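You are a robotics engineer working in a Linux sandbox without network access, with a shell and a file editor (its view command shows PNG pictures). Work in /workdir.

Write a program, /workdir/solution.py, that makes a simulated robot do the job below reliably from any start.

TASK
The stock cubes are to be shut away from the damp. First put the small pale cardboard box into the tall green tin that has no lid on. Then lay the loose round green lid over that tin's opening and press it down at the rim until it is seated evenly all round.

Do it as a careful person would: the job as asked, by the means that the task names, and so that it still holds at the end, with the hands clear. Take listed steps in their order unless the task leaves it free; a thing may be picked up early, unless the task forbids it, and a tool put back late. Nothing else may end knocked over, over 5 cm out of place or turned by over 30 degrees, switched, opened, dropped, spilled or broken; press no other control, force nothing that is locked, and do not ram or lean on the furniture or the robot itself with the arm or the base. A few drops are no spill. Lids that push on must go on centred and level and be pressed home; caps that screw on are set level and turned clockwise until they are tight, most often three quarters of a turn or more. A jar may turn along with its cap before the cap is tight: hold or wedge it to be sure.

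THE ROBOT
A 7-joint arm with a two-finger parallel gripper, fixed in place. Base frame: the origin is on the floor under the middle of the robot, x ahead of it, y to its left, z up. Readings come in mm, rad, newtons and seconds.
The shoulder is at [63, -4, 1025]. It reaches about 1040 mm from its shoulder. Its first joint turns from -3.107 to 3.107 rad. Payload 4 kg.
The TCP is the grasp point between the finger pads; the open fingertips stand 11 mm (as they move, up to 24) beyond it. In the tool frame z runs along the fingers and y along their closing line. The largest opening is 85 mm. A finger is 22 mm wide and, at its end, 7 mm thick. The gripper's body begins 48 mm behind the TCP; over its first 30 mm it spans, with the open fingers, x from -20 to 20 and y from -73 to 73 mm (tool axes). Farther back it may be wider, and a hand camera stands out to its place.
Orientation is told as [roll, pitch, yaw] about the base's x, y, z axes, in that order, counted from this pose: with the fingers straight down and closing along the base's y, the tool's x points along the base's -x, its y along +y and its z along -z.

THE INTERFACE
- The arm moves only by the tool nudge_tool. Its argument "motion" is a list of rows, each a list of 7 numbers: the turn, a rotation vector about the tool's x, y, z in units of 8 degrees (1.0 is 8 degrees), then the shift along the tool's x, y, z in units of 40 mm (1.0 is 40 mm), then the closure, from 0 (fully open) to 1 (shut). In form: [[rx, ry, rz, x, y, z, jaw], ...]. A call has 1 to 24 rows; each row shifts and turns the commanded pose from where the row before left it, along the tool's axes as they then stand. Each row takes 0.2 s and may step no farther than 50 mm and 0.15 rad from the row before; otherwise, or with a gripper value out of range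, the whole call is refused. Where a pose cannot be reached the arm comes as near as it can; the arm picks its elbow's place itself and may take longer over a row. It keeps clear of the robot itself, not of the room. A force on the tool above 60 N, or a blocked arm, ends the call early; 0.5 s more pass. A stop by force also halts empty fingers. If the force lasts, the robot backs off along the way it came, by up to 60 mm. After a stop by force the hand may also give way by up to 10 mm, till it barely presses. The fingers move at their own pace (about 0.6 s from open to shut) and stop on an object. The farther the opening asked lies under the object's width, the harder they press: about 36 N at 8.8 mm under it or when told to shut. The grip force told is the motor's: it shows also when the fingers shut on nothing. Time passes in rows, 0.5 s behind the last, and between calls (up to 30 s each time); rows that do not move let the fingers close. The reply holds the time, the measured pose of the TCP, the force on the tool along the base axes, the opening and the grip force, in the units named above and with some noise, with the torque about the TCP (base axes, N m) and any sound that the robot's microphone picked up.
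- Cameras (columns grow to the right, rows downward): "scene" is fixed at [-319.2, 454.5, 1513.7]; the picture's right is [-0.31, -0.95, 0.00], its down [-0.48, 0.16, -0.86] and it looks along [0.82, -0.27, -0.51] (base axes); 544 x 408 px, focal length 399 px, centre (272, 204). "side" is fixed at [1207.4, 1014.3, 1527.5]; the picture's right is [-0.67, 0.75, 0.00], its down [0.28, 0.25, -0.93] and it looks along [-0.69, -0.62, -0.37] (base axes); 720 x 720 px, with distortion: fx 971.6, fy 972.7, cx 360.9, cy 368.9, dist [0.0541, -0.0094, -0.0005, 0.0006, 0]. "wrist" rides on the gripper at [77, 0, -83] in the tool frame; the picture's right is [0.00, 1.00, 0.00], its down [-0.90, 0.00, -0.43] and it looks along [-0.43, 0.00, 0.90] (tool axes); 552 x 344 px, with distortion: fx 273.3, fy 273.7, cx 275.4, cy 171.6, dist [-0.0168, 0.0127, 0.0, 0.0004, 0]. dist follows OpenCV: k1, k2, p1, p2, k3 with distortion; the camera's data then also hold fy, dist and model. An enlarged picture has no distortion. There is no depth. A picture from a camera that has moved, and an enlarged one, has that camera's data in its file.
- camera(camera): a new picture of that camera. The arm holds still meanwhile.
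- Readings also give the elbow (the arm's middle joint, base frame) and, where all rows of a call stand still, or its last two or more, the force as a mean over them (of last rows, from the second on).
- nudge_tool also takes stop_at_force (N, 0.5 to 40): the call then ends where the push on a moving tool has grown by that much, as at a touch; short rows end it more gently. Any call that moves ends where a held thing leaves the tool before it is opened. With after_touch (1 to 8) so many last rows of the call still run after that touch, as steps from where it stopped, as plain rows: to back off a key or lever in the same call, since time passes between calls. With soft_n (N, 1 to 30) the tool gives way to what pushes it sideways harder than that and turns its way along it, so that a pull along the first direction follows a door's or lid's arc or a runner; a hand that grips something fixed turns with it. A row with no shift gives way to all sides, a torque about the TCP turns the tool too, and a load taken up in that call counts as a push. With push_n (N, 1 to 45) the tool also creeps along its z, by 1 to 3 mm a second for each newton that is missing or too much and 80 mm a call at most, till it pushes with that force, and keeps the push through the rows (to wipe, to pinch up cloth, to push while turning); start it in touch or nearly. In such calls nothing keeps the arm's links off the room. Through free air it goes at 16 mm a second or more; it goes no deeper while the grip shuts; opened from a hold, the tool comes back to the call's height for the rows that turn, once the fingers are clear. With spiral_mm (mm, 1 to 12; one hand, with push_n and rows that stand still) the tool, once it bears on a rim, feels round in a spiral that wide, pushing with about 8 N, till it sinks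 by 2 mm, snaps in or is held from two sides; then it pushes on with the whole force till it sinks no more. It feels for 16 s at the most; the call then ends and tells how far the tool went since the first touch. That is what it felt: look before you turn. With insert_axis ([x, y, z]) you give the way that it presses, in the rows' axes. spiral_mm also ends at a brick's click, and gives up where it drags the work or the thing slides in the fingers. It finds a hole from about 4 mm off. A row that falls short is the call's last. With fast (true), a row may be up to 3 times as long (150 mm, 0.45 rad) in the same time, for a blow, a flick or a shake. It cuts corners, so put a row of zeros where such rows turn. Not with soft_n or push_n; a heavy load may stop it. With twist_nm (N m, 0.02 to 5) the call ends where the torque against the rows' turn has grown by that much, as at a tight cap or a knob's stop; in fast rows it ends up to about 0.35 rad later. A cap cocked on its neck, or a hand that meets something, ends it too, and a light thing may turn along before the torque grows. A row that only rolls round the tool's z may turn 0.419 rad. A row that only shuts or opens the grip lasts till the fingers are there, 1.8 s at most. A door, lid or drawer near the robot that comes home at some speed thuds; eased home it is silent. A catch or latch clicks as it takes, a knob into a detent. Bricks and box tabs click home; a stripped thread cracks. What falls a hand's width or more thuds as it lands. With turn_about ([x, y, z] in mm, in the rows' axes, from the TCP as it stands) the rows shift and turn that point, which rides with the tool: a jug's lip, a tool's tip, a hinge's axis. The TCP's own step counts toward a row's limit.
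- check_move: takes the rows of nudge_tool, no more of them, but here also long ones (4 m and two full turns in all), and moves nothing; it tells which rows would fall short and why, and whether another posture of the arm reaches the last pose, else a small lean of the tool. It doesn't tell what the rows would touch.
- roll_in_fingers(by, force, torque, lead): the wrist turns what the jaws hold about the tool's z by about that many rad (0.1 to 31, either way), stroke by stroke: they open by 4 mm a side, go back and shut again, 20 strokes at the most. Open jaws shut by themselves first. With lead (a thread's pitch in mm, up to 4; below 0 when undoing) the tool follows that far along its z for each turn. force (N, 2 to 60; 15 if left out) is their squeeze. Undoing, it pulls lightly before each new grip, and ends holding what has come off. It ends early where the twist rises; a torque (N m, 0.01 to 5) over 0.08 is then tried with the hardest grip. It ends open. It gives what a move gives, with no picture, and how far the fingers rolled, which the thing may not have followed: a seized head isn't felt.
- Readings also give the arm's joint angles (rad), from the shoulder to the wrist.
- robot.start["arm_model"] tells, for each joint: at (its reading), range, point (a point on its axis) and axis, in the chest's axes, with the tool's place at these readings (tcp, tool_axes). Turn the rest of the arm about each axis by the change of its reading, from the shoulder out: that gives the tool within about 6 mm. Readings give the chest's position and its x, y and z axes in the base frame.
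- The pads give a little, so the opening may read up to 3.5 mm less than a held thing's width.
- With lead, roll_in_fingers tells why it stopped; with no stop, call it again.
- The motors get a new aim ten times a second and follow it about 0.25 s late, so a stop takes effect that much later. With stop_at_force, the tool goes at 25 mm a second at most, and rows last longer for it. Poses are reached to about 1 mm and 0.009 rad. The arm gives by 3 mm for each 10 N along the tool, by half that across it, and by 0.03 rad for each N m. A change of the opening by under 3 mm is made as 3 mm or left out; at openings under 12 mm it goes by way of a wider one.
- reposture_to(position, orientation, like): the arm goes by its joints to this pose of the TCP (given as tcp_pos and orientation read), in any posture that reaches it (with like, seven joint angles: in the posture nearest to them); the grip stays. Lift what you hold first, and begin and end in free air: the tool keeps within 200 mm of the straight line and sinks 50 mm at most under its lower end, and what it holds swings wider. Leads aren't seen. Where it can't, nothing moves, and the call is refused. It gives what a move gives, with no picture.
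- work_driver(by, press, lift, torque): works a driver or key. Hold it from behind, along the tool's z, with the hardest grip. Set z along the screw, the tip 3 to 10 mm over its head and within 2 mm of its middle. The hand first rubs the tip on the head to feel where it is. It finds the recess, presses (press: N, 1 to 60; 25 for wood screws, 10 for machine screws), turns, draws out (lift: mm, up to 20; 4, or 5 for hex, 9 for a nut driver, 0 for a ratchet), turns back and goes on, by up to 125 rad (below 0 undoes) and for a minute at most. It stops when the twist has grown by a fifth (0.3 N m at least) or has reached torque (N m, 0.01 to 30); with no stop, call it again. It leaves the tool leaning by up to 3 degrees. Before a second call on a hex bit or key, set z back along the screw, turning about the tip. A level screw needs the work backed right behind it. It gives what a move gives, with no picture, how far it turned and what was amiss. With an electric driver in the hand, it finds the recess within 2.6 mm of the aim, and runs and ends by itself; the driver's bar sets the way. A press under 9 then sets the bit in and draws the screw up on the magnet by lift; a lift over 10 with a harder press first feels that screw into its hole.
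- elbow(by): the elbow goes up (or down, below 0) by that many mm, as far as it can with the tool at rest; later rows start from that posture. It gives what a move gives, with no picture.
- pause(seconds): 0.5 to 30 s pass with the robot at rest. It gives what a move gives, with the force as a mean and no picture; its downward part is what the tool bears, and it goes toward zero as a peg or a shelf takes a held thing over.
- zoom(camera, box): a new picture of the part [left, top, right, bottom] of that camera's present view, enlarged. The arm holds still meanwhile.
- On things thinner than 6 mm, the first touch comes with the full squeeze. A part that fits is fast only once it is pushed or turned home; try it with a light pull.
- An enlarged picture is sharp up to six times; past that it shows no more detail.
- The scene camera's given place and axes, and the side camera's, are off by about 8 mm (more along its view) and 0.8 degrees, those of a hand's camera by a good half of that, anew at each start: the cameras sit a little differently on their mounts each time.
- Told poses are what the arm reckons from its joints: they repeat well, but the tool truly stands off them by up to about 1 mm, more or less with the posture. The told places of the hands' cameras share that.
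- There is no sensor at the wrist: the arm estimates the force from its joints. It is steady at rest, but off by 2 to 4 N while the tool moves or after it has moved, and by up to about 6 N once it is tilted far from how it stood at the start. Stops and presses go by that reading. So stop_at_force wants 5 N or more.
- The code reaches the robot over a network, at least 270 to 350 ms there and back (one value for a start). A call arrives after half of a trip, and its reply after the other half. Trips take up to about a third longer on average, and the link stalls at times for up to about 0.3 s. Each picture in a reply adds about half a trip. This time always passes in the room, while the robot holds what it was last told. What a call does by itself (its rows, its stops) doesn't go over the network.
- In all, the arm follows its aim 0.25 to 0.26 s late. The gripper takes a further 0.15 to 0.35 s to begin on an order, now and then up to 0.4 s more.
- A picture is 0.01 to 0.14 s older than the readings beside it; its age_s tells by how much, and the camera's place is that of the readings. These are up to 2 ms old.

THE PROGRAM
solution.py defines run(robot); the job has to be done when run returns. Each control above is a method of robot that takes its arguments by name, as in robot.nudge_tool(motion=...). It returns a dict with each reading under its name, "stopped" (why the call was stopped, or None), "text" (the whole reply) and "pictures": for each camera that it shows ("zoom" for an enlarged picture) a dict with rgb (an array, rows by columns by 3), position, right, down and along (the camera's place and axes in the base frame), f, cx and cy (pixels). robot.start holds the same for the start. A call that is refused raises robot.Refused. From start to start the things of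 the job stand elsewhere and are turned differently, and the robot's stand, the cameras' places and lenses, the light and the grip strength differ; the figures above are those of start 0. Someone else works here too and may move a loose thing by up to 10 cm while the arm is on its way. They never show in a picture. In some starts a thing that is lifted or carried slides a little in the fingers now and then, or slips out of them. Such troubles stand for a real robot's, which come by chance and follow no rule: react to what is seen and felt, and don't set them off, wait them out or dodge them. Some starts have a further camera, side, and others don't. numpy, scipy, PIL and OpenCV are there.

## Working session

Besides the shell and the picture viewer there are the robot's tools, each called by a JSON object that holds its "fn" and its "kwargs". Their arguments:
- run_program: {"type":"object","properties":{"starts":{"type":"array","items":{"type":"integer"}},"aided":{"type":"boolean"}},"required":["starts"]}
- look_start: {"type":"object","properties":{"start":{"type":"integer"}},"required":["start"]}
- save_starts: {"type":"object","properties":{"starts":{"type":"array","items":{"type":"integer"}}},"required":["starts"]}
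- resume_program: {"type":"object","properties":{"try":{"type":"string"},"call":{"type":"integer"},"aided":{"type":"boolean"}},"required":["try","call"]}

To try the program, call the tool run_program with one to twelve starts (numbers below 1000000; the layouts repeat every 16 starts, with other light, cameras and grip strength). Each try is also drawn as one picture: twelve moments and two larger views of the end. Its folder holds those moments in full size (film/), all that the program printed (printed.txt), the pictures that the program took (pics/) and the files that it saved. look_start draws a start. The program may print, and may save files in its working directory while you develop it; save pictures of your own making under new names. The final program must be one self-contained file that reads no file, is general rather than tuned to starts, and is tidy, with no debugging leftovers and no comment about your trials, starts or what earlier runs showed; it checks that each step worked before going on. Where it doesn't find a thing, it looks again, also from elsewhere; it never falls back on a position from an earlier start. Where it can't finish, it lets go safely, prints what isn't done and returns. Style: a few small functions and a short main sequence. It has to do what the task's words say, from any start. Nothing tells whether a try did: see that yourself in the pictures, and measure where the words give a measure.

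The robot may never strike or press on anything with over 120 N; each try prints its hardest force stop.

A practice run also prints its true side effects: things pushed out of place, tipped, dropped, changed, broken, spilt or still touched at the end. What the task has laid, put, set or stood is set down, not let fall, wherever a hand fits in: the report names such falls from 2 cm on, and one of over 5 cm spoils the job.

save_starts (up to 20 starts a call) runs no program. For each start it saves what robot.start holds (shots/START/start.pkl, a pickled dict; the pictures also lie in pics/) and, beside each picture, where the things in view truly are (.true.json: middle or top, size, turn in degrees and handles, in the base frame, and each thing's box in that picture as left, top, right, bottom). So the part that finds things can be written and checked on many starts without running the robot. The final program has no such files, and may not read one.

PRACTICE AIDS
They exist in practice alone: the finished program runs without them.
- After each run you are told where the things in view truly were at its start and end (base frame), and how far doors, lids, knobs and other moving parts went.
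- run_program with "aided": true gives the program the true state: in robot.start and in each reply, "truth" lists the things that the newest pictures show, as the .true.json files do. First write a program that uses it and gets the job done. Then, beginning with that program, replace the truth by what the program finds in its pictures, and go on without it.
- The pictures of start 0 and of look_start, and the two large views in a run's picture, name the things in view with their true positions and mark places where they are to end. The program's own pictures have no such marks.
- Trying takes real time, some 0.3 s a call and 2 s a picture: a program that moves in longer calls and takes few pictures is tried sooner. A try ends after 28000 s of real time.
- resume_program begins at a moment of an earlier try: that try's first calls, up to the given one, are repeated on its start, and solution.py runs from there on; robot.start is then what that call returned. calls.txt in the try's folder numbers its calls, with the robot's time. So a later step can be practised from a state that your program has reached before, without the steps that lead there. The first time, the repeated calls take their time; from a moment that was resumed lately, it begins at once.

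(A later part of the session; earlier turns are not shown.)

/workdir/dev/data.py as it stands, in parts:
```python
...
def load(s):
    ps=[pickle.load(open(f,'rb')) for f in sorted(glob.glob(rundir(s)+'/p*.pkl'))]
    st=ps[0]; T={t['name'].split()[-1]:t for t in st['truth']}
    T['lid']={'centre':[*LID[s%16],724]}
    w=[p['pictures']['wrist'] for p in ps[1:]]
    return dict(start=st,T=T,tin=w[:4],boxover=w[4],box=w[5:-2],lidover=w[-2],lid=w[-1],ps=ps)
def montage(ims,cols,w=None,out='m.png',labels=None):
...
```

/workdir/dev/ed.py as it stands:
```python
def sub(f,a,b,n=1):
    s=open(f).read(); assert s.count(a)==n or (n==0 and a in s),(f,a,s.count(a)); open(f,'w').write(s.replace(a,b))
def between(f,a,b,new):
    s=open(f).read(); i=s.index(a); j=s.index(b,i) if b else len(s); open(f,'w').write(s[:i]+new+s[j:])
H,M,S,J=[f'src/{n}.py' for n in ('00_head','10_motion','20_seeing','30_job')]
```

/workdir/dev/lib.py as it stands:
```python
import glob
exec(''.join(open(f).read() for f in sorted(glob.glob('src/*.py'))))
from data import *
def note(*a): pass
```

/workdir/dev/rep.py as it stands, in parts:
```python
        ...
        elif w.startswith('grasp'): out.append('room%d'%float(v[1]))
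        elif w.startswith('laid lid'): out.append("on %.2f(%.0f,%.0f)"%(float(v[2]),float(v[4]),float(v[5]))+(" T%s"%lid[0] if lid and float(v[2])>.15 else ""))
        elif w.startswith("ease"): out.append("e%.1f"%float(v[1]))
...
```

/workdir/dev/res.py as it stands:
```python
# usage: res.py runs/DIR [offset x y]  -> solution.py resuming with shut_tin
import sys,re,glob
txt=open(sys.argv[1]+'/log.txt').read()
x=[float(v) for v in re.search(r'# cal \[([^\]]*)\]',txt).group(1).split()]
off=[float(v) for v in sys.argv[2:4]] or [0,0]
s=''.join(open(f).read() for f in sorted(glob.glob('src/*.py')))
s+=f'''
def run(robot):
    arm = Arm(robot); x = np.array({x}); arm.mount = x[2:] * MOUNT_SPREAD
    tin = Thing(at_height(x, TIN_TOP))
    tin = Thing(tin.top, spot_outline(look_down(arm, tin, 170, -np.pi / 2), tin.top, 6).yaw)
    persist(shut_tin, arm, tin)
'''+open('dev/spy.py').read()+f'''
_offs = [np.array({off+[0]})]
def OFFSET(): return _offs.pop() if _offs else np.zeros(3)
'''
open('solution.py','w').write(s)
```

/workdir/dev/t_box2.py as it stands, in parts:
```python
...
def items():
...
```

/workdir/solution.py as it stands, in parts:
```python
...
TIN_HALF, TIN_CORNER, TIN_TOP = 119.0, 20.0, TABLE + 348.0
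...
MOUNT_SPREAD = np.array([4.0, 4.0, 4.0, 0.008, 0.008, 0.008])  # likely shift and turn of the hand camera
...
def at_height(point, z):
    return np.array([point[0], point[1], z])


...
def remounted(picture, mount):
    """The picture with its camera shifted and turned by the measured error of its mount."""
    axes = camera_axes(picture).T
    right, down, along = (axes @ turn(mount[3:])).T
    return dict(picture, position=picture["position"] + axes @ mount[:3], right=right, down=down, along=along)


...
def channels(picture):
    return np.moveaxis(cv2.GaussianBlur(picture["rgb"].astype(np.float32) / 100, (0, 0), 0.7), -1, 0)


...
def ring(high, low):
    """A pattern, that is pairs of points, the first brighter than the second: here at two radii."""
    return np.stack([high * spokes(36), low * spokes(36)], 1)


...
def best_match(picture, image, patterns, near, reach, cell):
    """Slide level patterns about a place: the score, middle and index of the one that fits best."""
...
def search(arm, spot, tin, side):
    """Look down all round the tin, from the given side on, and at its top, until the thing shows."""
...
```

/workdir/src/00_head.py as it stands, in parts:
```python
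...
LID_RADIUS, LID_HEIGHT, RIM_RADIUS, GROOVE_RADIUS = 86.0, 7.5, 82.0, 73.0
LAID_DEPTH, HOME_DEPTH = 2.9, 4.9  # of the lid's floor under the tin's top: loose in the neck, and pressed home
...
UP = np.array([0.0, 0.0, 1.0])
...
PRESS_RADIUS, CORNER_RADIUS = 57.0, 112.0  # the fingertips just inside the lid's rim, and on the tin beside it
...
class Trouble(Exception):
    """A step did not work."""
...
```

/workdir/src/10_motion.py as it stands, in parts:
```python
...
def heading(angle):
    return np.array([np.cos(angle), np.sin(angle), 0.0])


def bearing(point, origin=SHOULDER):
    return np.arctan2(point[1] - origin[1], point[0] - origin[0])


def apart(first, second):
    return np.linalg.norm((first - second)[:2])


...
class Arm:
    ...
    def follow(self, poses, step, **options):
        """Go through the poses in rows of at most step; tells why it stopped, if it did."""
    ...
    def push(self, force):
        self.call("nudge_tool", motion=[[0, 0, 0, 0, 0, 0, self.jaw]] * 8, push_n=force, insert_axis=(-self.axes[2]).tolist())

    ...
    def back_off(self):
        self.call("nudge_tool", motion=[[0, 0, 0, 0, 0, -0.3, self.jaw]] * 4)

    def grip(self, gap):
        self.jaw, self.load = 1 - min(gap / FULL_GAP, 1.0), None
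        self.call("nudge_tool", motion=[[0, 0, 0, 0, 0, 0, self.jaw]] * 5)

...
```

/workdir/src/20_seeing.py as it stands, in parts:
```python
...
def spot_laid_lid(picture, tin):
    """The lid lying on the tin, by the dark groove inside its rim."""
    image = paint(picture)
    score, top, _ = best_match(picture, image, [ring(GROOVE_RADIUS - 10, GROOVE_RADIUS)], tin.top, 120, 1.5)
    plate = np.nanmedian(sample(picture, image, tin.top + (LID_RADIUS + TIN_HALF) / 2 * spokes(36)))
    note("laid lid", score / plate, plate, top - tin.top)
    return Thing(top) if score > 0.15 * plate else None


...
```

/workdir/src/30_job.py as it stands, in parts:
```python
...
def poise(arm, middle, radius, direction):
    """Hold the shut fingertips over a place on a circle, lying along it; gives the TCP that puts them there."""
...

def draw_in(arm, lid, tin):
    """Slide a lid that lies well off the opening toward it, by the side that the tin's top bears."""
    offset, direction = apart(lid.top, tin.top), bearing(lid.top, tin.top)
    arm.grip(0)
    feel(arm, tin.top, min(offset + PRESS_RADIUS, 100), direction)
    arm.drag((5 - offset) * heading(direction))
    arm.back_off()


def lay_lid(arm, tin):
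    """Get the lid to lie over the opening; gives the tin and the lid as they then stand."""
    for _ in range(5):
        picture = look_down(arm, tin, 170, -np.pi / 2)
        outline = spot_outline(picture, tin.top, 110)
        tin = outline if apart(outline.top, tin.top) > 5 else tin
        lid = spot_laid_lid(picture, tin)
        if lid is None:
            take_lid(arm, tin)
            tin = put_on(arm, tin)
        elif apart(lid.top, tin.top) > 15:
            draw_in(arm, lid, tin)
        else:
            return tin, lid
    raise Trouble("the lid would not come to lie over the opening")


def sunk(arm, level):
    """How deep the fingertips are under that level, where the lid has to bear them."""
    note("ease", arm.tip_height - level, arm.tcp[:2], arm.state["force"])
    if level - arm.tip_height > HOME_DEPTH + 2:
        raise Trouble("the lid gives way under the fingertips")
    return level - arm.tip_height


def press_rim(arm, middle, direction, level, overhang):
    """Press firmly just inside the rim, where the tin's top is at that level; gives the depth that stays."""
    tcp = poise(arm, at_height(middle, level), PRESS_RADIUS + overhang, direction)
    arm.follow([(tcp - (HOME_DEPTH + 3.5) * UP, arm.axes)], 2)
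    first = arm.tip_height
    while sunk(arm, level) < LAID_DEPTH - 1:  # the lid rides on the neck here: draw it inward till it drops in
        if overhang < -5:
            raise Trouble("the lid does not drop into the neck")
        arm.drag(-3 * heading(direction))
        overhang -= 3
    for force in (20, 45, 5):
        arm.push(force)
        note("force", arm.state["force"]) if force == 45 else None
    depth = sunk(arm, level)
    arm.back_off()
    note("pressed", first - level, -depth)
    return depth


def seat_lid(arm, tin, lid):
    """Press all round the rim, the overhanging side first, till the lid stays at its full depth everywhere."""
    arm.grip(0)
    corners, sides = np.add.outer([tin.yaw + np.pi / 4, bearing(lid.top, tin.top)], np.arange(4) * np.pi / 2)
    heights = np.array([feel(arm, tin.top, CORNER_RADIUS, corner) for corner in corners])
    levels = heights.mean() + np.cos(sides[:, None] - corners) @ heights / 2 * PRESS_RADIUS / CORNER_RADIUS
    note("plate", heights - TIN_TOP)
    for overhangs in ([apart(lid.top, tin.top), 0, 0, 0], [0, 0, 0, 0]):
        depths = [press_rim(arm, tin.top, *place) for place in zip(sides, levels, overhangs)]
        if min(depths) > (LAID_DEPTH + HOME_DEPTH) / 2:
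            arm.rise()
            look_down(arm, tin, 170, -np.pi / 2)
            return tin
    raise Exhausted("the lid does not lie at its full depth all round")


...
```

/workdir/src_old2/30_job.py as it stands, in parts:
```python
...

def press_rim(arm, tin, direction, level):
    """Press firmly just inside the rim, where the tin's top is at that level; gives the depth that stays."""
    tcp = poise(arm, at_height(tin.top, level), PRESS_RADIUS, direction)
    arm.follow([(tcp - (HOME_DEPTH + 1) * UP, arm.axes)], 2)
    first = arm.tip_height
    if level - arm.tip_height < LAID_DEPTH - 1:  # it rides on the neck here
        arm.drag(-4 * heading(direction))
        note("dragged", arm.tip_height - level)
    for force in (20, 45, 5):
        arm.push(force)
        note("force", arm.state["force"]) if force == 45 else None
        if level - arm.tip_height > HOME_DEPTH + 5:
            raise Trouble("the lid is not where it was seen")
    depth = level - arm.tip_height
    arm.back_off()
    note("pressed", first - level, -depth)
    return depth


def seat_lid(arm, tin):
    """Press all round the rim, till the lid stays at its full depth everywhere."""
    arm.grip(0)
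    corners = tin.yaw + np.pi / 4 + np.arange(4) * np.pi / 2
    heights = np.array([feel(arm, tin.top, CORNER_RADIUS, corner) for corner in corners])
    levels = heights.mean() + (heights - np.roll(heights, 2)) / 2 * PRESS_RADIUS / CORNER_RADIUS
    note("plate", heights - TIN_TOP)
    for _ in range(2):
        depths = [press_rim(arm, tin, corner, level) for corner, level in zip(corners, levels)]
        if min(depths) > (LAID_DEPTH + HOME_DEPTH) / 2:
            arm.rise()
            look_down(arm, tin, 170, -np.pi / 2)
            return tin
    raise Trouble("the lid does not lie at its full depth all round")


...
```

```bash
cd /workdir && python dev/rep.py 063; sed -E "s/'insert_axis'[^]]*\]//; s/persist\/shut_tin\///" runs/063*/log.txt | grep -A22 "take_lid/close_in/look" | cut -c1-220; python dev/res.py runs/061_start46 -10 6
```

```text
45: on 0.06(75,-12) l0.34 (64/120) room198 l0.39 (115/115) t0.11 (79/79) held 9.9 0.8 4.3 -0.8 -1.3 57 64 laid 6.7 on 0.23(6,3) T[512 247 1069] plate -0.4 -0.4 -0.4 -0.6 e0.8 e1.0 e-0.3 e-3.3 F6 e-5.2 {snap@66} 0.8>-5.2 e-5.0 F5 e-5.0 -5.0>-5.0 e-4.9 F7 e-4.9 -4.9>-4.9 e-5.0 F5 e-5.0 -5.0>-5.0 END [507 244 1066] 0
11 lay_lid/take_lid/close_in/look camera {'camera': 'wrist'}  [('box', [504.0, 246.0, 760.0], -37.0, 0), ('tin', [507.0, 244.0, 894.0], -54.0, 0), ('lid', [255.0, 467.0, 724.0], 135.0, 0)]
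   # lid 0.39 [254.22 466.49 727.5 ]
   # lid fit [254.05 465.61] 115 115
12 99.6 lay_lid/take_lid/grip nudge {'motion': 5} [191.7, 517.4, 837.2] [0.003, -0.004, -2.281] F [0.3, -0.7, -0.3] gap 28.0 0.1 J [1.3, 0.7, -0.0, 1.5, 0.0, 0.9, -0.5]  
13 100.9 lay_lid/take_lid/move nudge {'motion': 2} [192.5, 520.3, 761.7] [-0.005, 0.0, -2.29] F [0.2, -0.9, -0.6] gap 28.0 0.2 J [1.3, 0.9, -0.0, 1.5, 0.0, 0.8, -0.5]  
14 104.0 lay_lid/take_lid/touch nudge {'motion': 11, 'stop_at_force': 6} [192.7, 519.8, 746.6] [-0.005, 0.0, -2.292] F [-0.8, -1.1, -0.8] gap 28.0 0.1 J [1.3, 0.9, -0.0, 1.5, 0.0, 0.7, -0.5]  
15 106.5 lay_lid/take_lid/take/grip nudge {'motion': 5} [192.8, 519.7, 745.7] [-0.002, 0.0, -2.29] F [0.4, -0.9, -0.6] gap 9.6 44.5 J [1.3, 0.9, -0.0, 1.5, 0.0, 0.7, -0.5]  
16 107.8 lay_lid/take_lid/move nudge {'motion': 2} [192.4, 519.7, 770.9] [-0.009, 0.0, -2.292] F [-1.8, -0.4, -1.0] gap 9.2 44.0 J [1.3, 0.8, -0.0, 1.5, 0.0, 0.8, -0.5]  
17 112.0 lay_lid/take_lid/move nudge {'motion': 16} [171.2, 537.0, 1167.3] [-0.011, 0.021, -2.29] F [-0.8, -0.8, -2.5] gap 9.2 43.6 J [1.4, 0.6, -0.0, 0.6, 0.0, 1.9, -0.5]  
18 116.8 lay_lid/put_on/move nudge {'motion': 20} [442.1, 299.8, 1168.2] [0.002, -0.002, -2.297] F [0.0, -0.5, -0.9] gap 8.8 43.6 J [0.7, 0.4, 0.0, 0.9, -0.0, 1.8, 0.2]  
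19 120.1 lay_lid/put_on/find_tin/aim/travel/move nudge {'motion': 12} [513.7, 227.4, 1191.8] [0.017, 0.0, -1.068] F [-2.9, -0.2, -1.6] gap 8.8 43.9 J [0.4, 0.5, -0.2, 0.7, 0.1, 1.9, 1.6]  
20 lay_lid/put_on/find_tin/look camera {'camera': 'wrist'}  [('box', [504.0, 246.0, 760.0], -37.0, 0), ('tin', [507.0, 244.0, 894.0], -54.0, 0), ('lid', [586.0, 260.0, 1157.0], -162.0, 9)]
   # tin 0.11 [ 501.85  243.86 1068.  ]
   # tin fit [506.79 244.28] 79 79
   # outline 0.06 [ 0. -2.  0.]
21 lay_lid/put_on/look camera {'camera': 'wrist'}  [('box', [504.0, 246.0, 760.0], -37.0, 0), ('tin', [507.0, 244.0, 894.0], -54.0, 0), ('lid', [586.0, 260.0, 1157.0], -162.0, 9)]
   # held [9.9 0.8 4.3] [-0.8 -1.3] 57 64
22 123.3 lay_lid/put_on/move nudge {'motion': 5} [434.0, 213.9, 1126.1] [0.178, -0.007, -1.072] F [-0.5, 0.9, -1.5] gap 8.8 43.6 J [0.3, 0.2, -0.2, 1.4, 0.1, 1.4, 1.5]  
23 124.4 lay_lid/put_on/move nudge {'motion': 1} [434.6, 213.4, 1105.0] [0.169, -0.014, -1.072] F [-0.9, -2.1, -2.5] gap 8.8 43.9 J [0.3, 0.2, -0.2, 1.5, 0.1, 1.3, 1.5]  
24 127.4 lay_lid/put_on/touch nudge {'motion': 14, 'stop_at_force': 6} [435.5, 213.3, 1093.1] [0.173, -0.014, -1.071] F [1.1, -0.3, 0.2] gap 8.8 43.8 J [0.3, 0.2, -0.2, 1.5, 0.1, 1.3, 1.5] stopped in row 11: the force on
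   # laid True [ 0.84 -0.07  6.69]
25 129.7 lay_lid/put_on/release/grip nudge {'motion': 5} [435.5, 213.4, 1094.1] [0.173, -0.014, -1.071] F [0.8, -0.2, 1.6] gap 20.4 0.0 J [0.3, 0.2, -0.2, 1.5, 0.1, 1.3, 1.5]  
26 130.8 lay_lid/put_on/move nudge {'motion': 1} [435.3, 213.1, 1122.2] [0.169, -0.012, -1.072] F [0.2, -0.5, -1.0] gap 20.4 0.0 J [0.3, 0.2, -0.2, 1.4, 0.1, 1.4, 1.5]  
```

{"fn": "resume_program", "kwargs": {"try": "061_start46", "call": 41, "aided": true}}

```text
start 46: the program crashed; ended at 374 s after 133 calls; force stops 0; side effects: none; picture: runs/064_start46/film.png
truly, at the start (base frame, mm): stock cube box middle [760.0, 213.0, 756.0], turned -159.0 degrees; stained cracker tin middle [418.0, 346.0, 894.0], turned 83.0 degrees
truly, at the end (base frame, mm): stock cube box middle [413.0, 344.0, 760.0], turned 162.0 degrees; stained cracker tin middle [418.0, 346.0, 894.0], turned 83.0 degrees; stained tin lid middle [409.0, 352.0, 1069.0], turned -127.0 degrees
truly, parts that move: dial turns from 0 (shut) to 355 (open) degrees: 0 at the start, 0 to 0 on the way, 0 at the end
Traceback (most recent call last):
  File "solution.py", line 860, in _run
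    return _main(spy)
  File "solution.py", line 829, in run
    persist(shut_tin, arm, tin)
    ~~~~~~~^^^^^^^^^^^^^^^^^^^^
  File "solution.py", line 805, in persist
    return step(arm, tin)
  File "solution.py", line 784, in shut_tin
    return seat_lid(arm, *lay_lid(arm, tin))
                          ~~~~~~~^^^^^^^^^^
  File "solution.py", line 731, in lay_lid
    take_lid(arm, tin)
    ~~~~~~~~^^^^^^^^^^
  File "solution.py", line 664, in take_lid
    raise Exhausted("the lid is nowhere to be seen")
<run_path>.Exhausted: the lid is nowhere to be seen
```

```bash
cd /workdir && python dev/rep.py 064
```

```text
46: on 0.10(-60,-48) l0.32 (67/120) room129 l0.38 (101/114) t0.05 (71/71) held 14.6 -2.8 -3.5 -1.5 -2.4 77 92 laid 8.4 on 0.13(-10,8) l0.02 l0.04 l0.02 l0.01 l0.02 l0.03 l0.03 l0.02 l0.02 l0.01 l0.01 l0.03 | TROUBLE the lid is nowhere to be seen on 0.14(-10,8) l0.03 l0.04 l0.02 l0.01 l0.02 l0.02 l0.03 l0.02 l0.02 l0.01 l0.01 l0.03 | TROUBLE the lid is nowhere to be seen on 0.13(-10,8) l0.03 l0.03 l0.02 l0.01 l0.02 l0.03 l0.03 l0.02 l0.02 l0.01 l0.01 l0.04 | TROUBLE the lid is nowhere to be seen END [409 352 1069] 10
```

```bash
cd /workdir && python - <<'E'
import sys; sys.path.insert(0,'dev')
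from lib import *
ims=[]
for d,ks in (('runs/064_start46',[1]),('runs/063_start45',[1]),('runs/061_start47',[3,4])):
    ls=[pickle.load(open(f,'rb')) for f in sorted(glob.glob(d+'/p*.pkl'))]
    ls=[l for l in ls if 'lay_lid/look_down' in l.get('where','')]
    for k in ks: ims.append(cv2.resize(ls[k]['pictures']['wrist']['rgb'][:,100:460],None,fx=1.7,fy=1.7))
montage(ims,2)
E
```

```text
(no output)
```

View /workdir/m.png

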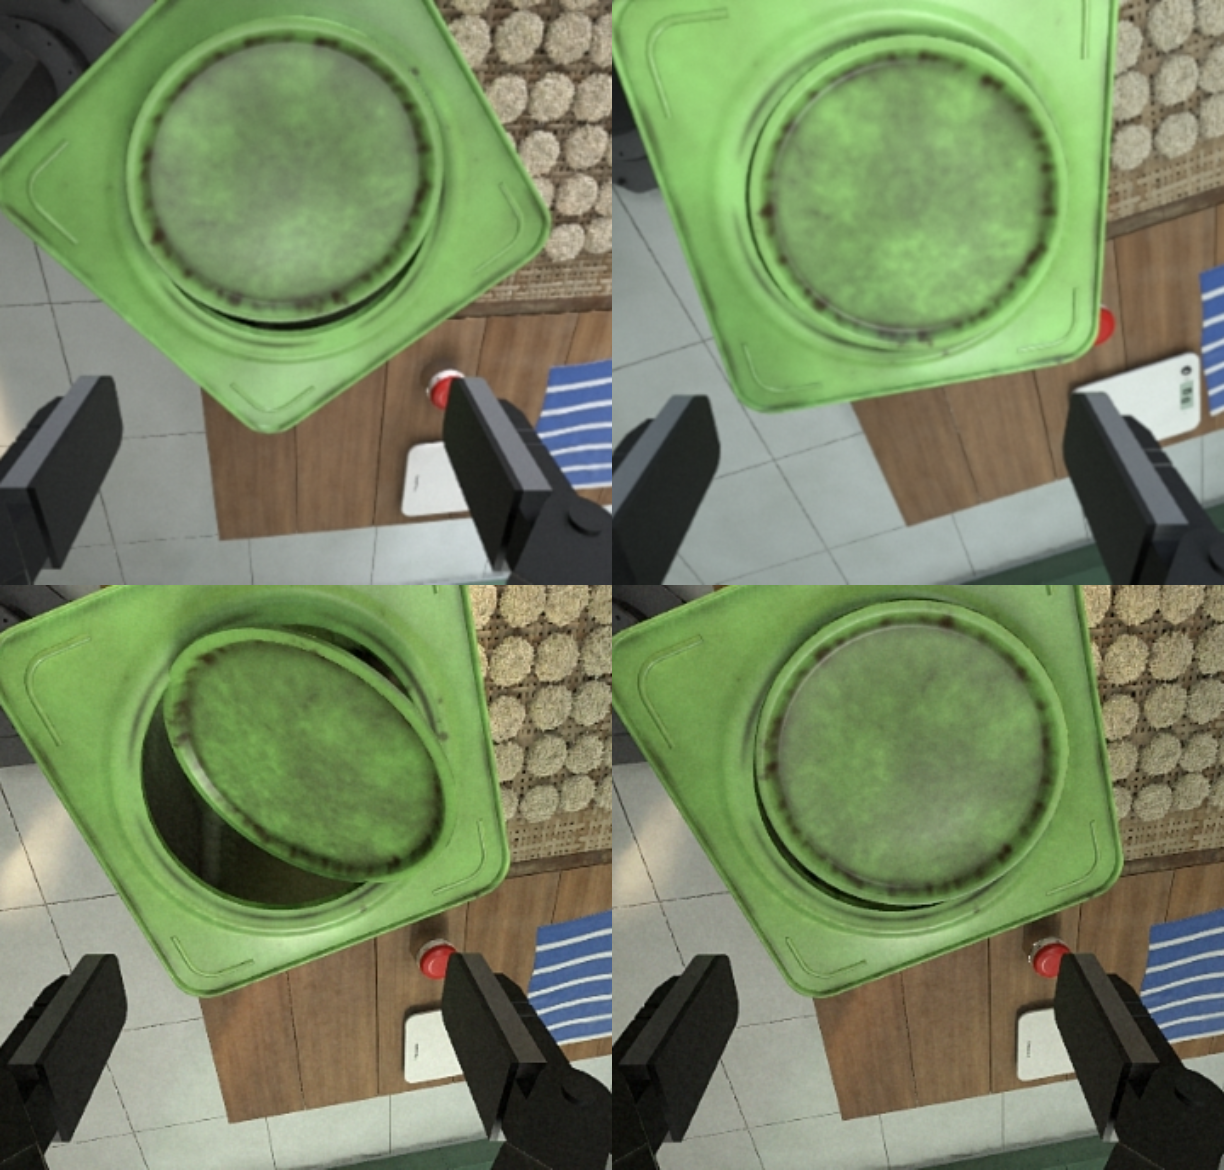

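```bash
cd /workdir && cat > dev/t_laid2.py <<'E'
import sys; sys.path.insert(0,'dev')
from lib import *
import re
np.set_printoptions(suppress=True,linewidth=200,precision=2)
def laidcases(pats,most=4):
  for d in sorted(sum((glob.glob(f'runs/{p}_start*') for p in pats),[])):
    txt=open(d+'/log.txt').read(); m=re.search(r'# cal \[([^\]]*)\]',txt)
    if m: x=np.array(m.group(1).split(),float)
    else: x=np.array(eval(re.search(r'x = np.array\((\[.*?\])\); arm.mount',open(d+'/solution.py').read()).group(1)))
    k=0
    for f in sorted(glob.glob(d+'/p*.pkl')):
        l=pickle.load(open(f,'rb')); w=l.get('where','')
        if 'lay_lid/look_down' not in w or 'truth' not in l: continue
        k+=1
        if k>most: break
        tr={t['name'].split()[-1]:t for t in l['truth']}
        yield f,remounted(l['pictures']['wrist'],x[2:]*MOUNT_SPREAD),at_height(tr['tin']['centre'],TIN_TOP),tr['lid'] if 'lid' in tr and tr['lid']['centre'][2]>1000 else None
if __name__=='__main__':
  V={'both 64 74 81':(64,74,81),'both 66 74 82':(66,74,82),'both 65 73 81':(65,73,81),'both 66 75 82':(66,75,82)}
  R={k:([],[],[]) for k in V}
  for f,p,top,lid in laidcases(sys.argv[1:],5):
    im=np.log(channels(p)[1]+0.2)
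    for k,(a,b,c) in V.items():
        score,t,_=best_match(p,im,[np.concatenate([ring(a,b),ring(c,b)])],top,120,1.5)
        if lid is None: R[k][0].append(score)
        elif lid['tilt']<2: R[k][1].append([score,*(t-lid['centre'])[:2]])
        else: R[k][2].append([lid['tilt'],score,*(t-lid['centre'])[:2]])
  for k,(off,on,tl) in R.items():
    on=np.array(on); print(k,'off max',np.max(off).round(3),'on min',on[:,0].min().round(3),'err sd',on[:,1:].std(0),np.abs(on[:,1:]).max()); print(np.array(tl).T)
E
python dev/t_laid2.py 051 061 063 064
```

```text
both 64 74 81 off max 0.281 on min 0.222 err sd [1.07 1.4 ] 4.0
[[ 3.    3.   47.    8.    4.   10.   10.   10.  ]
 [ 0.35  0.36  0.08  0.35  0.25  0.31  0.32  0.31]
 [ 0.5  -0.5  -1.    1.5   2.5  -3.   -1.5  -1.5 ]
 [ 1.    2.   -5.    3.    0.    1.5   1.5   1.5 ]]
both 66 74 82 off max 0.283 on min 0.247 err sd [1.07 1.51] 4.0
[[ 3.    3.   47.    8.    4.   10.   10.   10.  ]
 [ 0.36  0.37  0.06  0.34  0.27  0.29  0.28  0.27]
 [ 0.5  -0.5  -1.    1.5   2.5  -3.   -1.5  -3.  ]
 [ 1.    2.   -5.    3.    0.    1.5   1.5   1.5 ]]
both 65 73 81 off max 0.274 on min 0.182 err sd [0.86 1.19] 2.5
[[ 3.    3.   47.    8.    4.   10.   10.   10.  ]
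 [ 0.24  0.25  0.04  0.24  0.18  0.31  0.3   0.3 ]
 [ 0.5  -0.5  -1.    1.5   2.5  -3.   -3.   -3.  ]
 [ 2.5   2.   -6.5   3.    0.    1.5   1.5   1.5 ]]
both 66 75 82 off max 0.276 on min 0.263 err sd [1.25 1.22] 4.0
[[ 3.    3.   47.    8.    4.   10.   10.   10.  ]
 [ 0.4   0.39  0.08  0.37  0.29  0.26  0.26  0.25]
 [ 0.5  -0.5   0.5   1.5   2.5  -3.   -1.5  -1.5 ]
 [ 1.    2.   -6.5   3.    0.    1.5   1.5   1.5 ]]
```

```bash
cd /workdir && sed -i 's/score > 0.15 \* plate/score > 0.115 * plate/' src/20_seeing.py; sed -i 's/float(v\[2\])>.15/float(v[2])>.115/' dev/rep.py; python dev/res.py runs/061_start46 -10 6
```

```text
(no output)
```

{"fn": "resume_program", "kwargs": {"try": "061_start46", "call": 41, "aided": true}}

```text
start 46: the program ran to its end; ended at 360 s after 129 calls; force stops 0; side effects: none; picture: runs/065_start46/film.png
truly, at the start (base frame, mm): stock cube box middle [760.0, 213.0, 756.0], turned -159.0 degrees; stained cracker tin middle [418.0, 346.0, 894.0], turned 83.0 degrees
truly, at the end (base frame, mm): stained cracker tin middle [418.0, 346.0, 894.0], turned 83.0 degrees; stained tin lid middle [419.0, 346.0, 1066.0], turned -128.0 degrees
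```

```bash
cd /workdir && python dev/rep.py 065; python dev/res.py runs/061_start45 -20 -22
```

```text
46: on 0.10(-60,-48) l0.32 (69/120) room129 l0.38 (101/114) t0.04 (71/71) held 16.1 -2.9 -3.6 -1.2 -1.6 87 92 laid 7.7 on 0.12(-10,8) T[409 352 1069] plate -0.1 -0.3 -0.1 -0.3 e0.9 e1.0 e1.2 e1.1 e0.5 e0.4 e0.4 | TROUBLE the lid does not drop into the neck on 0.24(-4,3) T[414 349 1069] plate 0.0 -0.1 -0.1 -0.2 e0.2 e0.3 e-0.3 e-3.1 F2 e-5.1 {snap@100} 0.2>-5.1 e-4.9 F8 e-4.8 -4.9>-4.8 e-5.1 F2 e-5.0 -5.1>-5.0 e-4.7 F3 e-5.1 -4.7>-5.1 END [419 346 1066] 0
```

{"fn": "resume_program", "kwargs": {"try": "061_start45", "call": 41, "aided": true}}

```text
start 45: the program crashed; ended at 989 s after 410 calls; force stops 0; side effects: none; picture: runs/066_start45/film.png
truly, at the start (base frame, mm): stock cube box middle [587.0, 24.0, 756.0], turned -62.0 degrees; stained cracker tin middle [507.0, 244.0, 894.0], turned -54.0 degrees
truly, at the end (base frame, mm): stained cracker tin middle [508.0, 245.0, 894.0], turned -54.0 degrees; stained tin lid middle [505.0, 241.0, 1069.0], turned -165.0 degrees
truly, parts that move: dial turns from 0 (shut) to 355 (open) degrees: 0 at the start, 0 to 0 on the way, 0 at the end
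Traceback (most recent call last):
  File "solution.py", line 860, in _run
    return _main(spy)
  File "solution.py", line 829, in run
    persist(shut_tin, arm, tin)
    ~~~~~~~^^^^^^^^^^^^^^^^^^^^
  File "solution.py", line 805, in persist
    return step(arm, tin)
  File "solution.py", line 784, in shut_tin
    return seat_lid(arm, *lay_lid(arm, tin))
  File "solution.py", line 775, in seat_lid
    depths = [press_rim(arm, tin.top, *place) for place in zip(sides, levels, overhangs)]
              ~~~~~~~~~^^^^^^^^^^^^^^^^^^^^^^
  File "solution.py", line 755, in press_rim
    raise Trouble("the lid does not drop into the neck")
<run_path>.Trouble: the lid does not drop into the neck
```

```bash
cd /workdir && python dev/rep.py 066; python dev/res.py runs/061_start42 20 -65
```

```text
45: on 0.06(75,-14) l0.34 (63/120) room198 l0.39 (115/115) {thud@17} | TROUBLE the load slipped out of the fingers on 0.06(75,-12) l0.12 (64/70) room225 l0.36 (115/115) t0.09 (73/74) held 11.5 0.1 -4.2 -1.5 0.3 27 51 laid 6.1 on 0.23(-20,-22) T[487 223 1072] on 0.23(-8,-8) T[501 237 1068] plate -0.5 -0.5 -0.6 -0.8 e2.7 e2.9 e2.5 e2.1 e2.1 e1.7 e1.5 | TROUBLE the lid does not drop into the neck on 0.23(-8,-8) T[501 238 1069] plate -0.4 -0.6 -0.3 -0.9 e1.0 e1.0 e1.0 e0.1 e0.2 e0.0 e-0.2 | TROUBLE the lid does not drop into the neck on 0.24(-3,-4) T[505 241 1069] plate -0.7 -0.3 -0.5 -0.7 e0.1 e0.1 e0.2 e0.0 e0.0 | TROUBLE the lid does not drop into the neck on 0.24(-3,-4) T[505 241 1069] plate -0.7 -0.5 -0.4 -0.7 e0.2 e0.2 e0.2 e-0.0 e-0.3 | TROUBLE the lid does not drop into the neck on 0.23(-3,-4) T[505 241 1069] plate -0.4 -0.5 -0.5 -0.7 e0.4 e0.4 e0.6 e0.2 e-0.0 | TROUBLE the lid does not drop into the neck on 0.23(-3,-3) T[505 241 1069] plate -0.4 -0.4 -0.5 -0.7 e0.1 e0.2 e0.1 e0.0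 e0.0 | TROUBLE the lid does not drop into the neck on 0.23(-3,-3) T[505 241 1069] plate -0.5 -0.2 -0.4 -0.9 e0.2 e0.2 e-0.1 e-0.2 e-0.2 | TROUBLE the lid does not drop into the neck on 0.24(-3,-3) T[505 241 1069] plate -0.5 -0.3 -0.3 -0.8 e0.0 e0.1 e-0.0 e-0.3 e-0.3 | TROUBLE the lid does not drop into the neck on 0.23(-3,-3) T[505 241 1069] plate -0.7 -0.5 -0.8 -0.7 e0.4 e0.5 e0.4 e0.0 e-0.1 | TROUBLE the lid does not drop into the neck END [505 241 1069] 3
```

{"fn": "resume_program", "kwargs": {"try": "061_start42", "call": 42, "aided": true}}

```text
start 42: the program crashed; ended at 993 s after 438 calls; force stops 0; side effects: none; picture: runs/067_start42/film.png
truly, at the start (base frame, mm): stock cube box middle [710.0, 215.0, 758.0], turned -75.0 degrees; stained cracker tin middle [432.0, 276.0, 894.0], turned 46.0 degrees
truly, at the end (base frame, mm): stock cube box middle [412.0, 289.0, 760.0], turned -28.0 degrees; stained cracker tin middle [432.0, 277.0, 894.0], turned 46.0 degrees; stained tin lid middle [435.0, 274.0, 1069.0], turned -144.0 degrees
truly, parts that move: dial turns from 0 (shut) to 355 (open) degrees: 0 at the start, 0 to 0 on the way, 0 at the end
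Traceback (most recent call last):
  File "solution.py", line 860, in _run
    return _main(spy)
  File "solution.py", line 829, in run
    persist(shut_tin, arm, tin)
    ~~~~~~~^^^^^^^^^^^^^^^^^^^^
  File "solution.py", line 805, in persist
    return step(arm, tin)
  File "solution.py", line 784, in shut_tin
    return seat_lid(arm, *lay_lid(arm, tin))
  File "solution.py", line 775, in seat_lid
    depths = [press_rim(arm, tin.top, *place) for place in zip(sides, levels, overhangs)]
              ~~~~~~~~~^^^^^^^^^^^^^^^^^^^^^^
  File "solution.py", line 755, in press_rim
    raise Trouble("the lid does not drop into the neck")
<run_path>.Trouble: the lid does not drop into the neck
```

```bash
cd /workdir && python dev/rep.py 067; python dev/res.py runs/061_start41 7 4
```

```text
42: on 0.08(75,2) l0.35 (99/120) room162 l0.37 (113/114) t0.08 (70/70) held 5.3 -0.4 -1. 0.2 -0.4 48 57 laid 7.7 on 0.20(21,-66) T[453 213 1072] on 0.18(9,-20) T[439 260 1070] on 0.22(4,-9) T[435 270 1069] plate -0.5 -0.3 -0.1 -0.3 e0.8 e1.0 e0.4 e0.4 e0.3 e0.3 e0.2 | TROUBLE the lid does not drop into the neck on 0.23(3,-3) T[435 273 1069] plate -0.2 -0.3 -0.3 -0.3 e0.6 e0.6 e0.2 e0.0 e0.0 | TROUBLE the lid does not drop into the neck on 0.23(3,-3) T[435 274 1069] plate -0.2 -0.2 -0.2 -0.4 e0.1 e0.2 e0.2 e-0.1 e-0.1 | TROUBLE the lid does not drop into the neck on 0.23(3,-3) T[435 274 1069] plate -0.4 -0.1 -0.3 -0.3 e0.1 e0.2 e0.3 e-0.1 e-0.1 | TROUBLE the lid does not drop into the neck on 0.23(3,-3) T[435 274 1069] plate -0.2 -0.2 -0.2 -0.4 e0.1 e0.1 e0.2 e0.0 e0.0 | TROUBLE the lid does not drop into the neck on 0.23(3,-3) T[435 274 1069] plate -0.4 -0.1 -0.2 -0.3 e0.1 e0.1 e0.1 e-0.0 e-0.2 | TROUBLE the lid does not drop into the neck on 0.23(3,-3) T[435 274 1069] plate -0.3 -0.3 -0.3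 -0.2 e-0.1 e0.0 e0.3 e0.1 e-0.2 | TROUBLE the lid does not drop into the neck on 0.23(3,-3) T[435 274 1069] plate -0.2 -0.3 -0.5 -0.4 e0.1 e0.2 e0.4 e0.2 e0.1 | TROUBLE the lid does not drop into the neck on 0.23(3,-3) T[435 274 1069] plate -0.3 -0.1 -0.3 -0.6 e0.3 e0.3 e0.4 e0.1 e-0.0 | TROUBLE the lid does not drop into the neck on 0.23(3,-3) T[435 274 1069] plate -0.3 -0.1 -0.2 -0.4 e0.1 e0.1 e0.1 e0.0 e-0.2 | TROUBLE the lid does not drop into the neck END [435 274 1069] 3
```

{"fn": "resume_program", "kwargs": {"try": "061_start41", "call": 41, "aided": true}}

```text
start 41: the program ran to its end; ended at 859 s after 367 calls; force stops 0; side effects: none; picture: runs/068_start41/film.png
truly, at the start (base frame, mm): stock cube box middle [798.0, 116.0, 756.0], turned -28.0 degrees; stained cracker tin middle [566.0, 330.0, 895.0], turned -54.0 degrees
truly, at the end (base frame, mm): stock cube box middle [563.0, 332.0, 761.0], turned -30.0 degrees; stained cracker tin middle [565.0, 329.0, 895.0], turned -54.0 degrees; stained tin lid middle [564.0, 328.0, 1068.0], turned -155.0 degrees
truly, parts that move: dial turns from 0 (shut) to 355 (open) degrees: 0 at the start, 0 to 0 on the way, 0 at the end
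```

```bash
cd /workdir && python dev/rep.py 068
```

```text
41: on 0.07(76,-12) l0.33 (89/120) room176 l0.36 (112/113) t0.08 (61/62) held 14.9 0.7 4.3 1.4 -1.3 34 56 laid 7.8 on 0.19(9,6) T[571 333 1071] | felt 0.9 plate 1.2 0.1 0.1 0.4 e0.8 e0.7 e0.2 e0.2 e0.2 e-0.0 e-0.2 | TROUBLE the lid does not drop into the neck on 0.21(3,4) T[568 331 1071] plate 0.9 0.3 0.1 0.9 e-0.1 e0.2 e0.1 e-0.0 e-0.1 | TROUBLE the lid does not drop into the neck on 0.21(3,3) T[567 331 1071] plate 1.1 0.1 0.3 0.8 e-0.2 e0.2 e0.0 e-0.4 e-0.2 | TROUBLE the lid does not drop into the neck on 0.22(3,3) T[567 331 1071] plate 1.0 -0.1 0.2 0.8 e-0.1 e0.2 e0.1 e-0.3 e-0.3 | TROUBLE the lid does not drop into the neck on 0.21(3,3) T[567 331 1071] plate 0.8 0.1 0.2 0.6 e0.4 e0.3 e0.1 e0.1 e-0.1 | TROUBLE the lid does not drop into the neck on 0.22(2,3) T[566 331 1071] plate 0.9 -0.1 0.1 0.5 e0.4 e0.3 e0.1 e-0.0 | TROUBLE the lid does not drop into the neck on 0.22(2,3) T[566 331 1071] plate 1.1 -0.2 0.2 0.5 e0.1 e0.1 e0.2 e-0.0 | TROUBLE the lid does not drop into the neck on 0.22(3,3) T[566 331 1071] | felt 0.71 plate 1.2 -0.1 0.2 0.5 e0.1 e-0.8 e-3.7 F1 e-5.6 {snap@339} 0.1>-5.6 e-4.5 F4 e-4.4 -4.5>-4.4 e-4.3 F4 e-4.3 -4.3>-4.3 e-4.7 F9 e-4.8 -4.7>-4.8 END [564 328 1068] 1
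```

```bash
cd /workdir && python - <<'E'
import sys; sys.path.insert(0,'dev')
from ed import *
between(J,'def draw_in','def lay_lid','''def shove_in(arm, tin, direction, overhang):
    """Astride the rim where it overhangs, keep the lid flat with one finger and shove it in with the other."""
    arm.grip(20)
    tcp = poise(arm, tin.top, RIM_RADIUS + overhang, direction) - 2 * UP
    arm.follow([(tcp, arm.axes)], 2)
    note("astride", arm.tip_height - TIN_TOP, arm.state["force"])
    arm.follow([(arm.tcp - (overhang + 9) * heading(direction), arm.axes)], 1.5)
    note("shoved", arm.tip_height - TIN_TOP, arm.state["force"], apart(arm.tcp, tin.top))
    arm.back_off()


''')
sub(J,'''        elif apart(lid.top, tin.top) > 15:
            draw_in(arm, lid, tin)
''','''        elif apart(lid.top, tin.top) > 3:
            shove_in(arm, tin, bearing(lid.top, tin.top), apart(lid.top, tin.top))
''')
between(J,'def press_rim','def seat_lid','''def press_rim(arm, tin, direction, level):
    """Press firmly just inside the rim, where the tin's top is at that level; gives the depth that stays."""
    for _ in range(3):
        arm.grip(0)
        arm.follow([(poise(arm, at_height(tin.top, level), PRESS_RADIUS, direction) - (HOME_DEPTH + 3.5) * UP, arm.axes)], 2)
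        first = arm.tip_height
        if sunk(arm, level) > LAID_DEPTH - 1:
            break
        arm.back_off()  # the lid rides on the neck here
        shove_in(arm, tin, direction, 3)
    else:
        raise Trouble("the lid does not drop into the neck")
    for force in (20, 45, 5):
        arm.push(force)
        note("force", arm.state["force"]) if force == 45 else None
    depth = sunk(arm, level)
    arm.back_off()
    note("pressed", first - level, -depth)
    return depth


''')
between(J,'''    for overhangs in''','        if min(depths)','''    for _ in range(2):
        depths = [press_rim(arm, tin, side, level) for side, level in zip(sides, levels)]
''')
E
grep -n "lay_lid/look_down/look" runs/06[678]*/log.txt | cut -c1-50 | awk -F: '{print $1,$3}' | awk '{a[$1]=a[$1]" "$2} END{for(k in a) print k,a[k]}'; sed -i "s/x=\[float(v) for v in re.search(r'# cal/x=[float(v) for v in re.search(r'# cal/" dev/res.py; python dev/res.py runs/061_start42
```

```text
runs/067_start42/log.txt  6 30 43 55 94 132 172 210 249 287 325 364 403
runs/068_start41/log.txt  6 30 71 110 149 189 229 267 304
runs/066_start45/log.txt  6 22 47 61 102 143 181 219 257 296 335 375
```

```bash
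cd /workdir && for d in 066_start45 067_start42 068_start41; do grep -n "camera" runs/$d/calls.txt | cut -c1-40 | sed 's/.*://' | awk '{printf "%s ",$1}' | cut -c1-150; echo; done; head -3 runs/067_start42/calls.txt | cut -c1-200
```

```text
3 5 7 10 13 16 20 28 37 41 44 47 49 52 63 65 68 78 79 88 102 143 184 222 260 298 337 376 416 

3 5 7 10 13 17 22 29 38 42 45 48 50 53 62 63 72 85 97 136 174 214 252 291 329 367 406 445 

3 5 7 9 11 14 17 20 27 37 41 44 47 49 52 61 62 71 112 151 190 230 270 308 345 408 

1 2.8 s reposture_to
2 4.0 s nudge_tool
3 4.3 s camera
```

{"fn": "resume_program", "kwargs": {"try": "067_start42", "call": 72, "aided": true}}

```text
start 42: the program ran to its end; ended at 341 s after 92 calls; force stops 0; side effects: none; picture: runs/069_start42/film.png
truly, at the start (base frame, mm): stock cube box middle [710.0, 215.0, 758.0], turned -75.0 degrees; stained cracker tin middle [432.0, 276.0, 894.0], turned 46.0 degrees
truly, at the end (base frame, mm): stained cracker tin middle [430.0, 280.0, 894.0], turned 46.0 degrees; stained tin lid middle [430.0, 281.0, 1066.0], turned -147.0 degrees
```

{"fn": "resume_program", "kwargs": {"try": "067_start42", "call": 136, "aided": true}}

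```text
start 42: the program ran to its end; ended at 803 s after 240 calls; force stops 0; side effects: old tin was pushed out of place; picture: runs/070_start42/film.png
truly, at the start (base frame, mm): stock cube box middle [710.0, 215.0, 758.0], turned -75.0 degrees; stained cracker tin middle [432.0, 276.0, 894.0], turned 46.0 degrees
truly, at the end (base frame, mm): stained cracker tin middle [403.0, 357.0, 894.0], turned 45.0 degrees; stained tin lid middle [404.0, 358.0, 1066.0], turned -150.0 degrees
```

```bash
cd /workdir && python dev/rep.py 069 | cut -c1-1200;python dev/rep.py 070 | cut -c1-1200; python dev/res.py runs/061_start41
```

```text
42: on 0.20(21,-64) T[453 213 1072] | astride 0.97 [-0.6, -0.9, 4.7] | shoved -0.37 [1.9, -3.9, 4.1] 74.36 on 0.20(9,-2) T[436 279 1070] | astride 1.07 [-0.3, 0.7, 4.9] | shoved -0.37 [4.2, 0.6, 2.9] 75.83 on 0.24(2,0) T[430 280 1068] plate -0.4 -0.3 -0.3 -0.6 e-3.0 F5 e-4.6 {snap@61} -3.0>-4.6 e-4.8 F6 e-4.8 -4.8>-4.8 e-4.7 F5 e-4.8 -4.7>-4.8 e-4.7 F6 e-4.7 -4.7>-4.7 END [430 281 1066] 0
42: on 0.23(3,-3) T[435 273 1069] | astride 1.0 [0.2, 0.3, 4.1] | shoved 0.6 [4.4, -3.3, 3.6] 76.6 OUTLINE 0.21 [-4. 8. 0.] on 0.22(2,-10) T[429 275 1069] | astride 1.15 [-1.1, 0.7, 4.8] | shoved 0.64 [1.6, -4.8, 3.9] 76.21 OUTLINE 0.23 [-2. 10. 0.] on 0.22(3,-9) T[429 286 1069] | astride 1.04 [0.3, 0.8, 4.2] | shoved 0.12 [1.6, -1.7, 3.2] 74.51 OUTLINE 0.24 [-2. 6. 0.] on 0.22(3,-4) T[426 297 1069] | astride 0.96 [2.1, 0.3, 6.1] | shoved 0.88 [4.2, -4.3, 7.2] 76.64 OUTLINE 0.26 [0. 6. 0.] on 0.22(-2,-6) T[423 301 1069] | astride 0.72 [-0.2, 1.0, 6.2] | shoved 0.24 [-0.4, -3.5, 6.8] 75.2 | TROUBLE the lid would not come to lie over the opening OUTLINE 0.22 [-10. 40. 0.] on 0.17(4,-9) T[425 309 1069] | astride 0.58 [-1.1, -0.7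, 4.2] | shoved -0.05 [1.9, -4.0, 2.2] 76.51 OUTLINE 0.25 [-2. 6. 0.] on 0.22(2,-8) T[421 316 1069] | astride 0.7 [-1.1, 0.1, 4.3] | shoved 0.13 [1.5, -5.4, 3.1] 76.32 OUTLINE 0.26 [-2. 6. 0.] on 0.21(2,-8) T[420 321 1069] | astride 1.03 [0.0, 0.2, 4.8] | shoved -0.23 [0.8, -3.7, 3.2] 75.69 OUTLINE 0.24 [-2. 8. 0.] on 0.20(3,-9) T[419 329 1069] | astride 1.29 [0.8, -0.3, 5.3] | shoved 0.12 [1.9, -4.8, 3.1] 76.51 OUTLINE 0.25 [-2. 6. 0.] on 0.21(3,-8) T[417 335 
```

{"fn": "resume_program", "kwargs": {"try": "068_start41", "call": 71, "aided": true}}

```text
start 41: the program ran to its end; ended at 671 s after 264 calls; force stops 0; side effects: none; picture: runs/071_start41/film.png
truly, at the start (base frame, mm): stock cube box middle [798.0, 116.0, 756.0], turned -28.0 degrees; stained cracker tin middle [566.0, 330.0, 895.0], turned -54.0 degrees
truly, at the end (base frame, mm): stained cracker tin middle [563.0, 314.0, 894.0], turned -53.0 degrees; stained tin lid middle [563.0, 314.0, 1066.0], turned -158.0 degrees
truly, parts that move: dial turns from 0 (shut) to 355 (open) degrees: 0 at the start, 0 to 0 on the way, 0 at the end
```

```bash
cd /workdir && python dev/rep.py 071 | cut -c1-1200; python dev/res.py runs/061_start45
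```

```text
41: on 0.19(9,6) T[571 333 1071] | astride 3.39 [1.7, -6.2, 6.5] | shoved -0.58 [8.7, 0.0, 4.3] 68.74 OUTLINE 0.29 [-6. -4. 0.] on 0.23(2,8) T[560 331 1069] | astride 1.15 [2.0, -2.8, 6.8] | shoved -1.05 [2.2, 2.4, 3.6] 71.53 on 0.23(-4,-2) T[555 321 1069] | astride 0.26 [3.2, -3.1, 2.4] | shoved 0.07 [-1.9, -3.1, 2.2] 75.49 on 0.23(-4,3) T[560 322 1069] | astride 0.23 [2.4, -2.2, 1.8] | shoved -0.09 [-1.4, 1.7, 0.9] 77.57 on 0.24(-2,2) T[562 321 1069] plate -0.9 -0.2 -0.3 -1.1 e-0.1 | astride 0.42 [2.3, -2.6, 4.7] | shoved -0.09 [0.9, -0.1, 3.8] 76.23 e-0.2 | astride 0.4 [2.6, -3.0, 3.2] | shoved 0.02 [0.6, -1.6, 4.5] 76.31 e0.1 | astride 0.47 [2.1, -1.4, 3.8] | shoved 0.1 [1.4, -0.6, 3.3] 76.23 | TROUBLE the lid does not drop into the neck OUTLINE 0.25 [-2. -6. 0.] on 0.23(-2,0) T[562 321 1069] plate -0.9 -0.1 -0.1 -1.0 e-1.8 | astride 0.09 [4.6, -2.2, 2.5] | shoved -0.27 [-2.1, -3.1, 6.2] 76.08 e-0.8 | astride 0.08 [5.7, -0.5, 3.2] | shoved -0.23 [0.9, -0.8, 3.4] 75.18 e-1.3 | astride 0.0 [4.3, -3.5, 1.9] | shoved -0.13 [-3.3, -2.7, 2.2] 74.78 | TROUBLE the lid does not drop into the neck OUTLINE 0.25 [ -2. -14. 0.] on 0.23(0,8) T[564 321 1070] | astride 0.87 [2.5, -2.5, 7.5] | 
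```

{"fn": "resume_program", "kwargs": {"try": "066_start45", "call": 88, "aided": true}}

```text
start 45: the program crashed; ended at 520 s after 156 calls; force stops 0; side effects: none; picture: runs/072_start45/film.png
truly, at the start (base frame, mm): stock cube box middle [587.0, 24.0, 756.0], turned -62.0 degrees; stained cracker tin middle [507.0, 244.0, 894.0], turned -54.0 degrees
truly, at the end (base frame, mm): stock cube box middle [578.0, 105.0, 760.0], turned -43.0 degrees; stained cracker tin middle [581.0, 105.0, 894.0], turned -60.0 degrees
Traceback (most recent call last):
  File "solution.py", line 864, in _run
    return _main(spy)
  File "solution.py", line 833, in run
    persist(shut_tin, arm, tin)
    ~~~~~~~^^^^^^^^^^^^^^^^^^^^
  File "solution.py", line 809, in persist
    return step(arm, tin)
  File "solution.py", line 788, in shut_tin
    return seat_lid(arm, *lay_lid(arm, tin))
                          ~~~~~~~^^^^^^^^^^
  File "solution.py", line 733, in lay_lid
    take_lid(arm, tin)
    ~~~~~~~~^^^^^^^^^^
  File "solution.py", line 664, in take_lid
    raise Exhausted("the lid is nowhere to be seen")
<run_path>.Exhausted: the lid is nowhere to be seen
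```

```bash
cd /workdir && python dev/rep.py 072 | cut -c1-1200
```

```text
45: OUTLINE 0.01 [ 0. -6. 0.] OUTLINE 0.1 [ 62. -110. 0.] on 0.10(-64,62) l0.03 l0.02 l0.02 l0.01 l0.02 l0.03 l0.02 l0.04 l0.01 l0.17 (70/94) room292 l0.36 (115/115) | TROUBLE the load slipped out of the fingers OUTLINE 0.1 [ 62. -110. 0.] on 0.10(-66,58) l0.03 l0.03 l0.02 l0.01 l0.02 l0.03 l0.02 l0.04 l0.01 l0.17 (80/92) room294 l0.37 (115/115) | TROUBLE the load slipped out of the fingers OUTLINE 0.09 [ 62. -110. 0.] on 0.10(-64,62) l0.03 l0.03 l0.02 l0.01 l0.02 l0.03 l0.02 l0.04 l0.01 l0.06 l0.02 l0.04 | TROUBLE the lid is nowhere to be seen OUTLINE 0.1 [ 62. -110. 0.] on 0.10(-64,62) l0.03 l0.03 l0.02 l0.01 l0.03 l0.03 l0.02 l0.04 l0.01 l0.06 l0.02 l0.04 | TROUBLE the lid is nowhere to be seen END [136 646 724] 0
```

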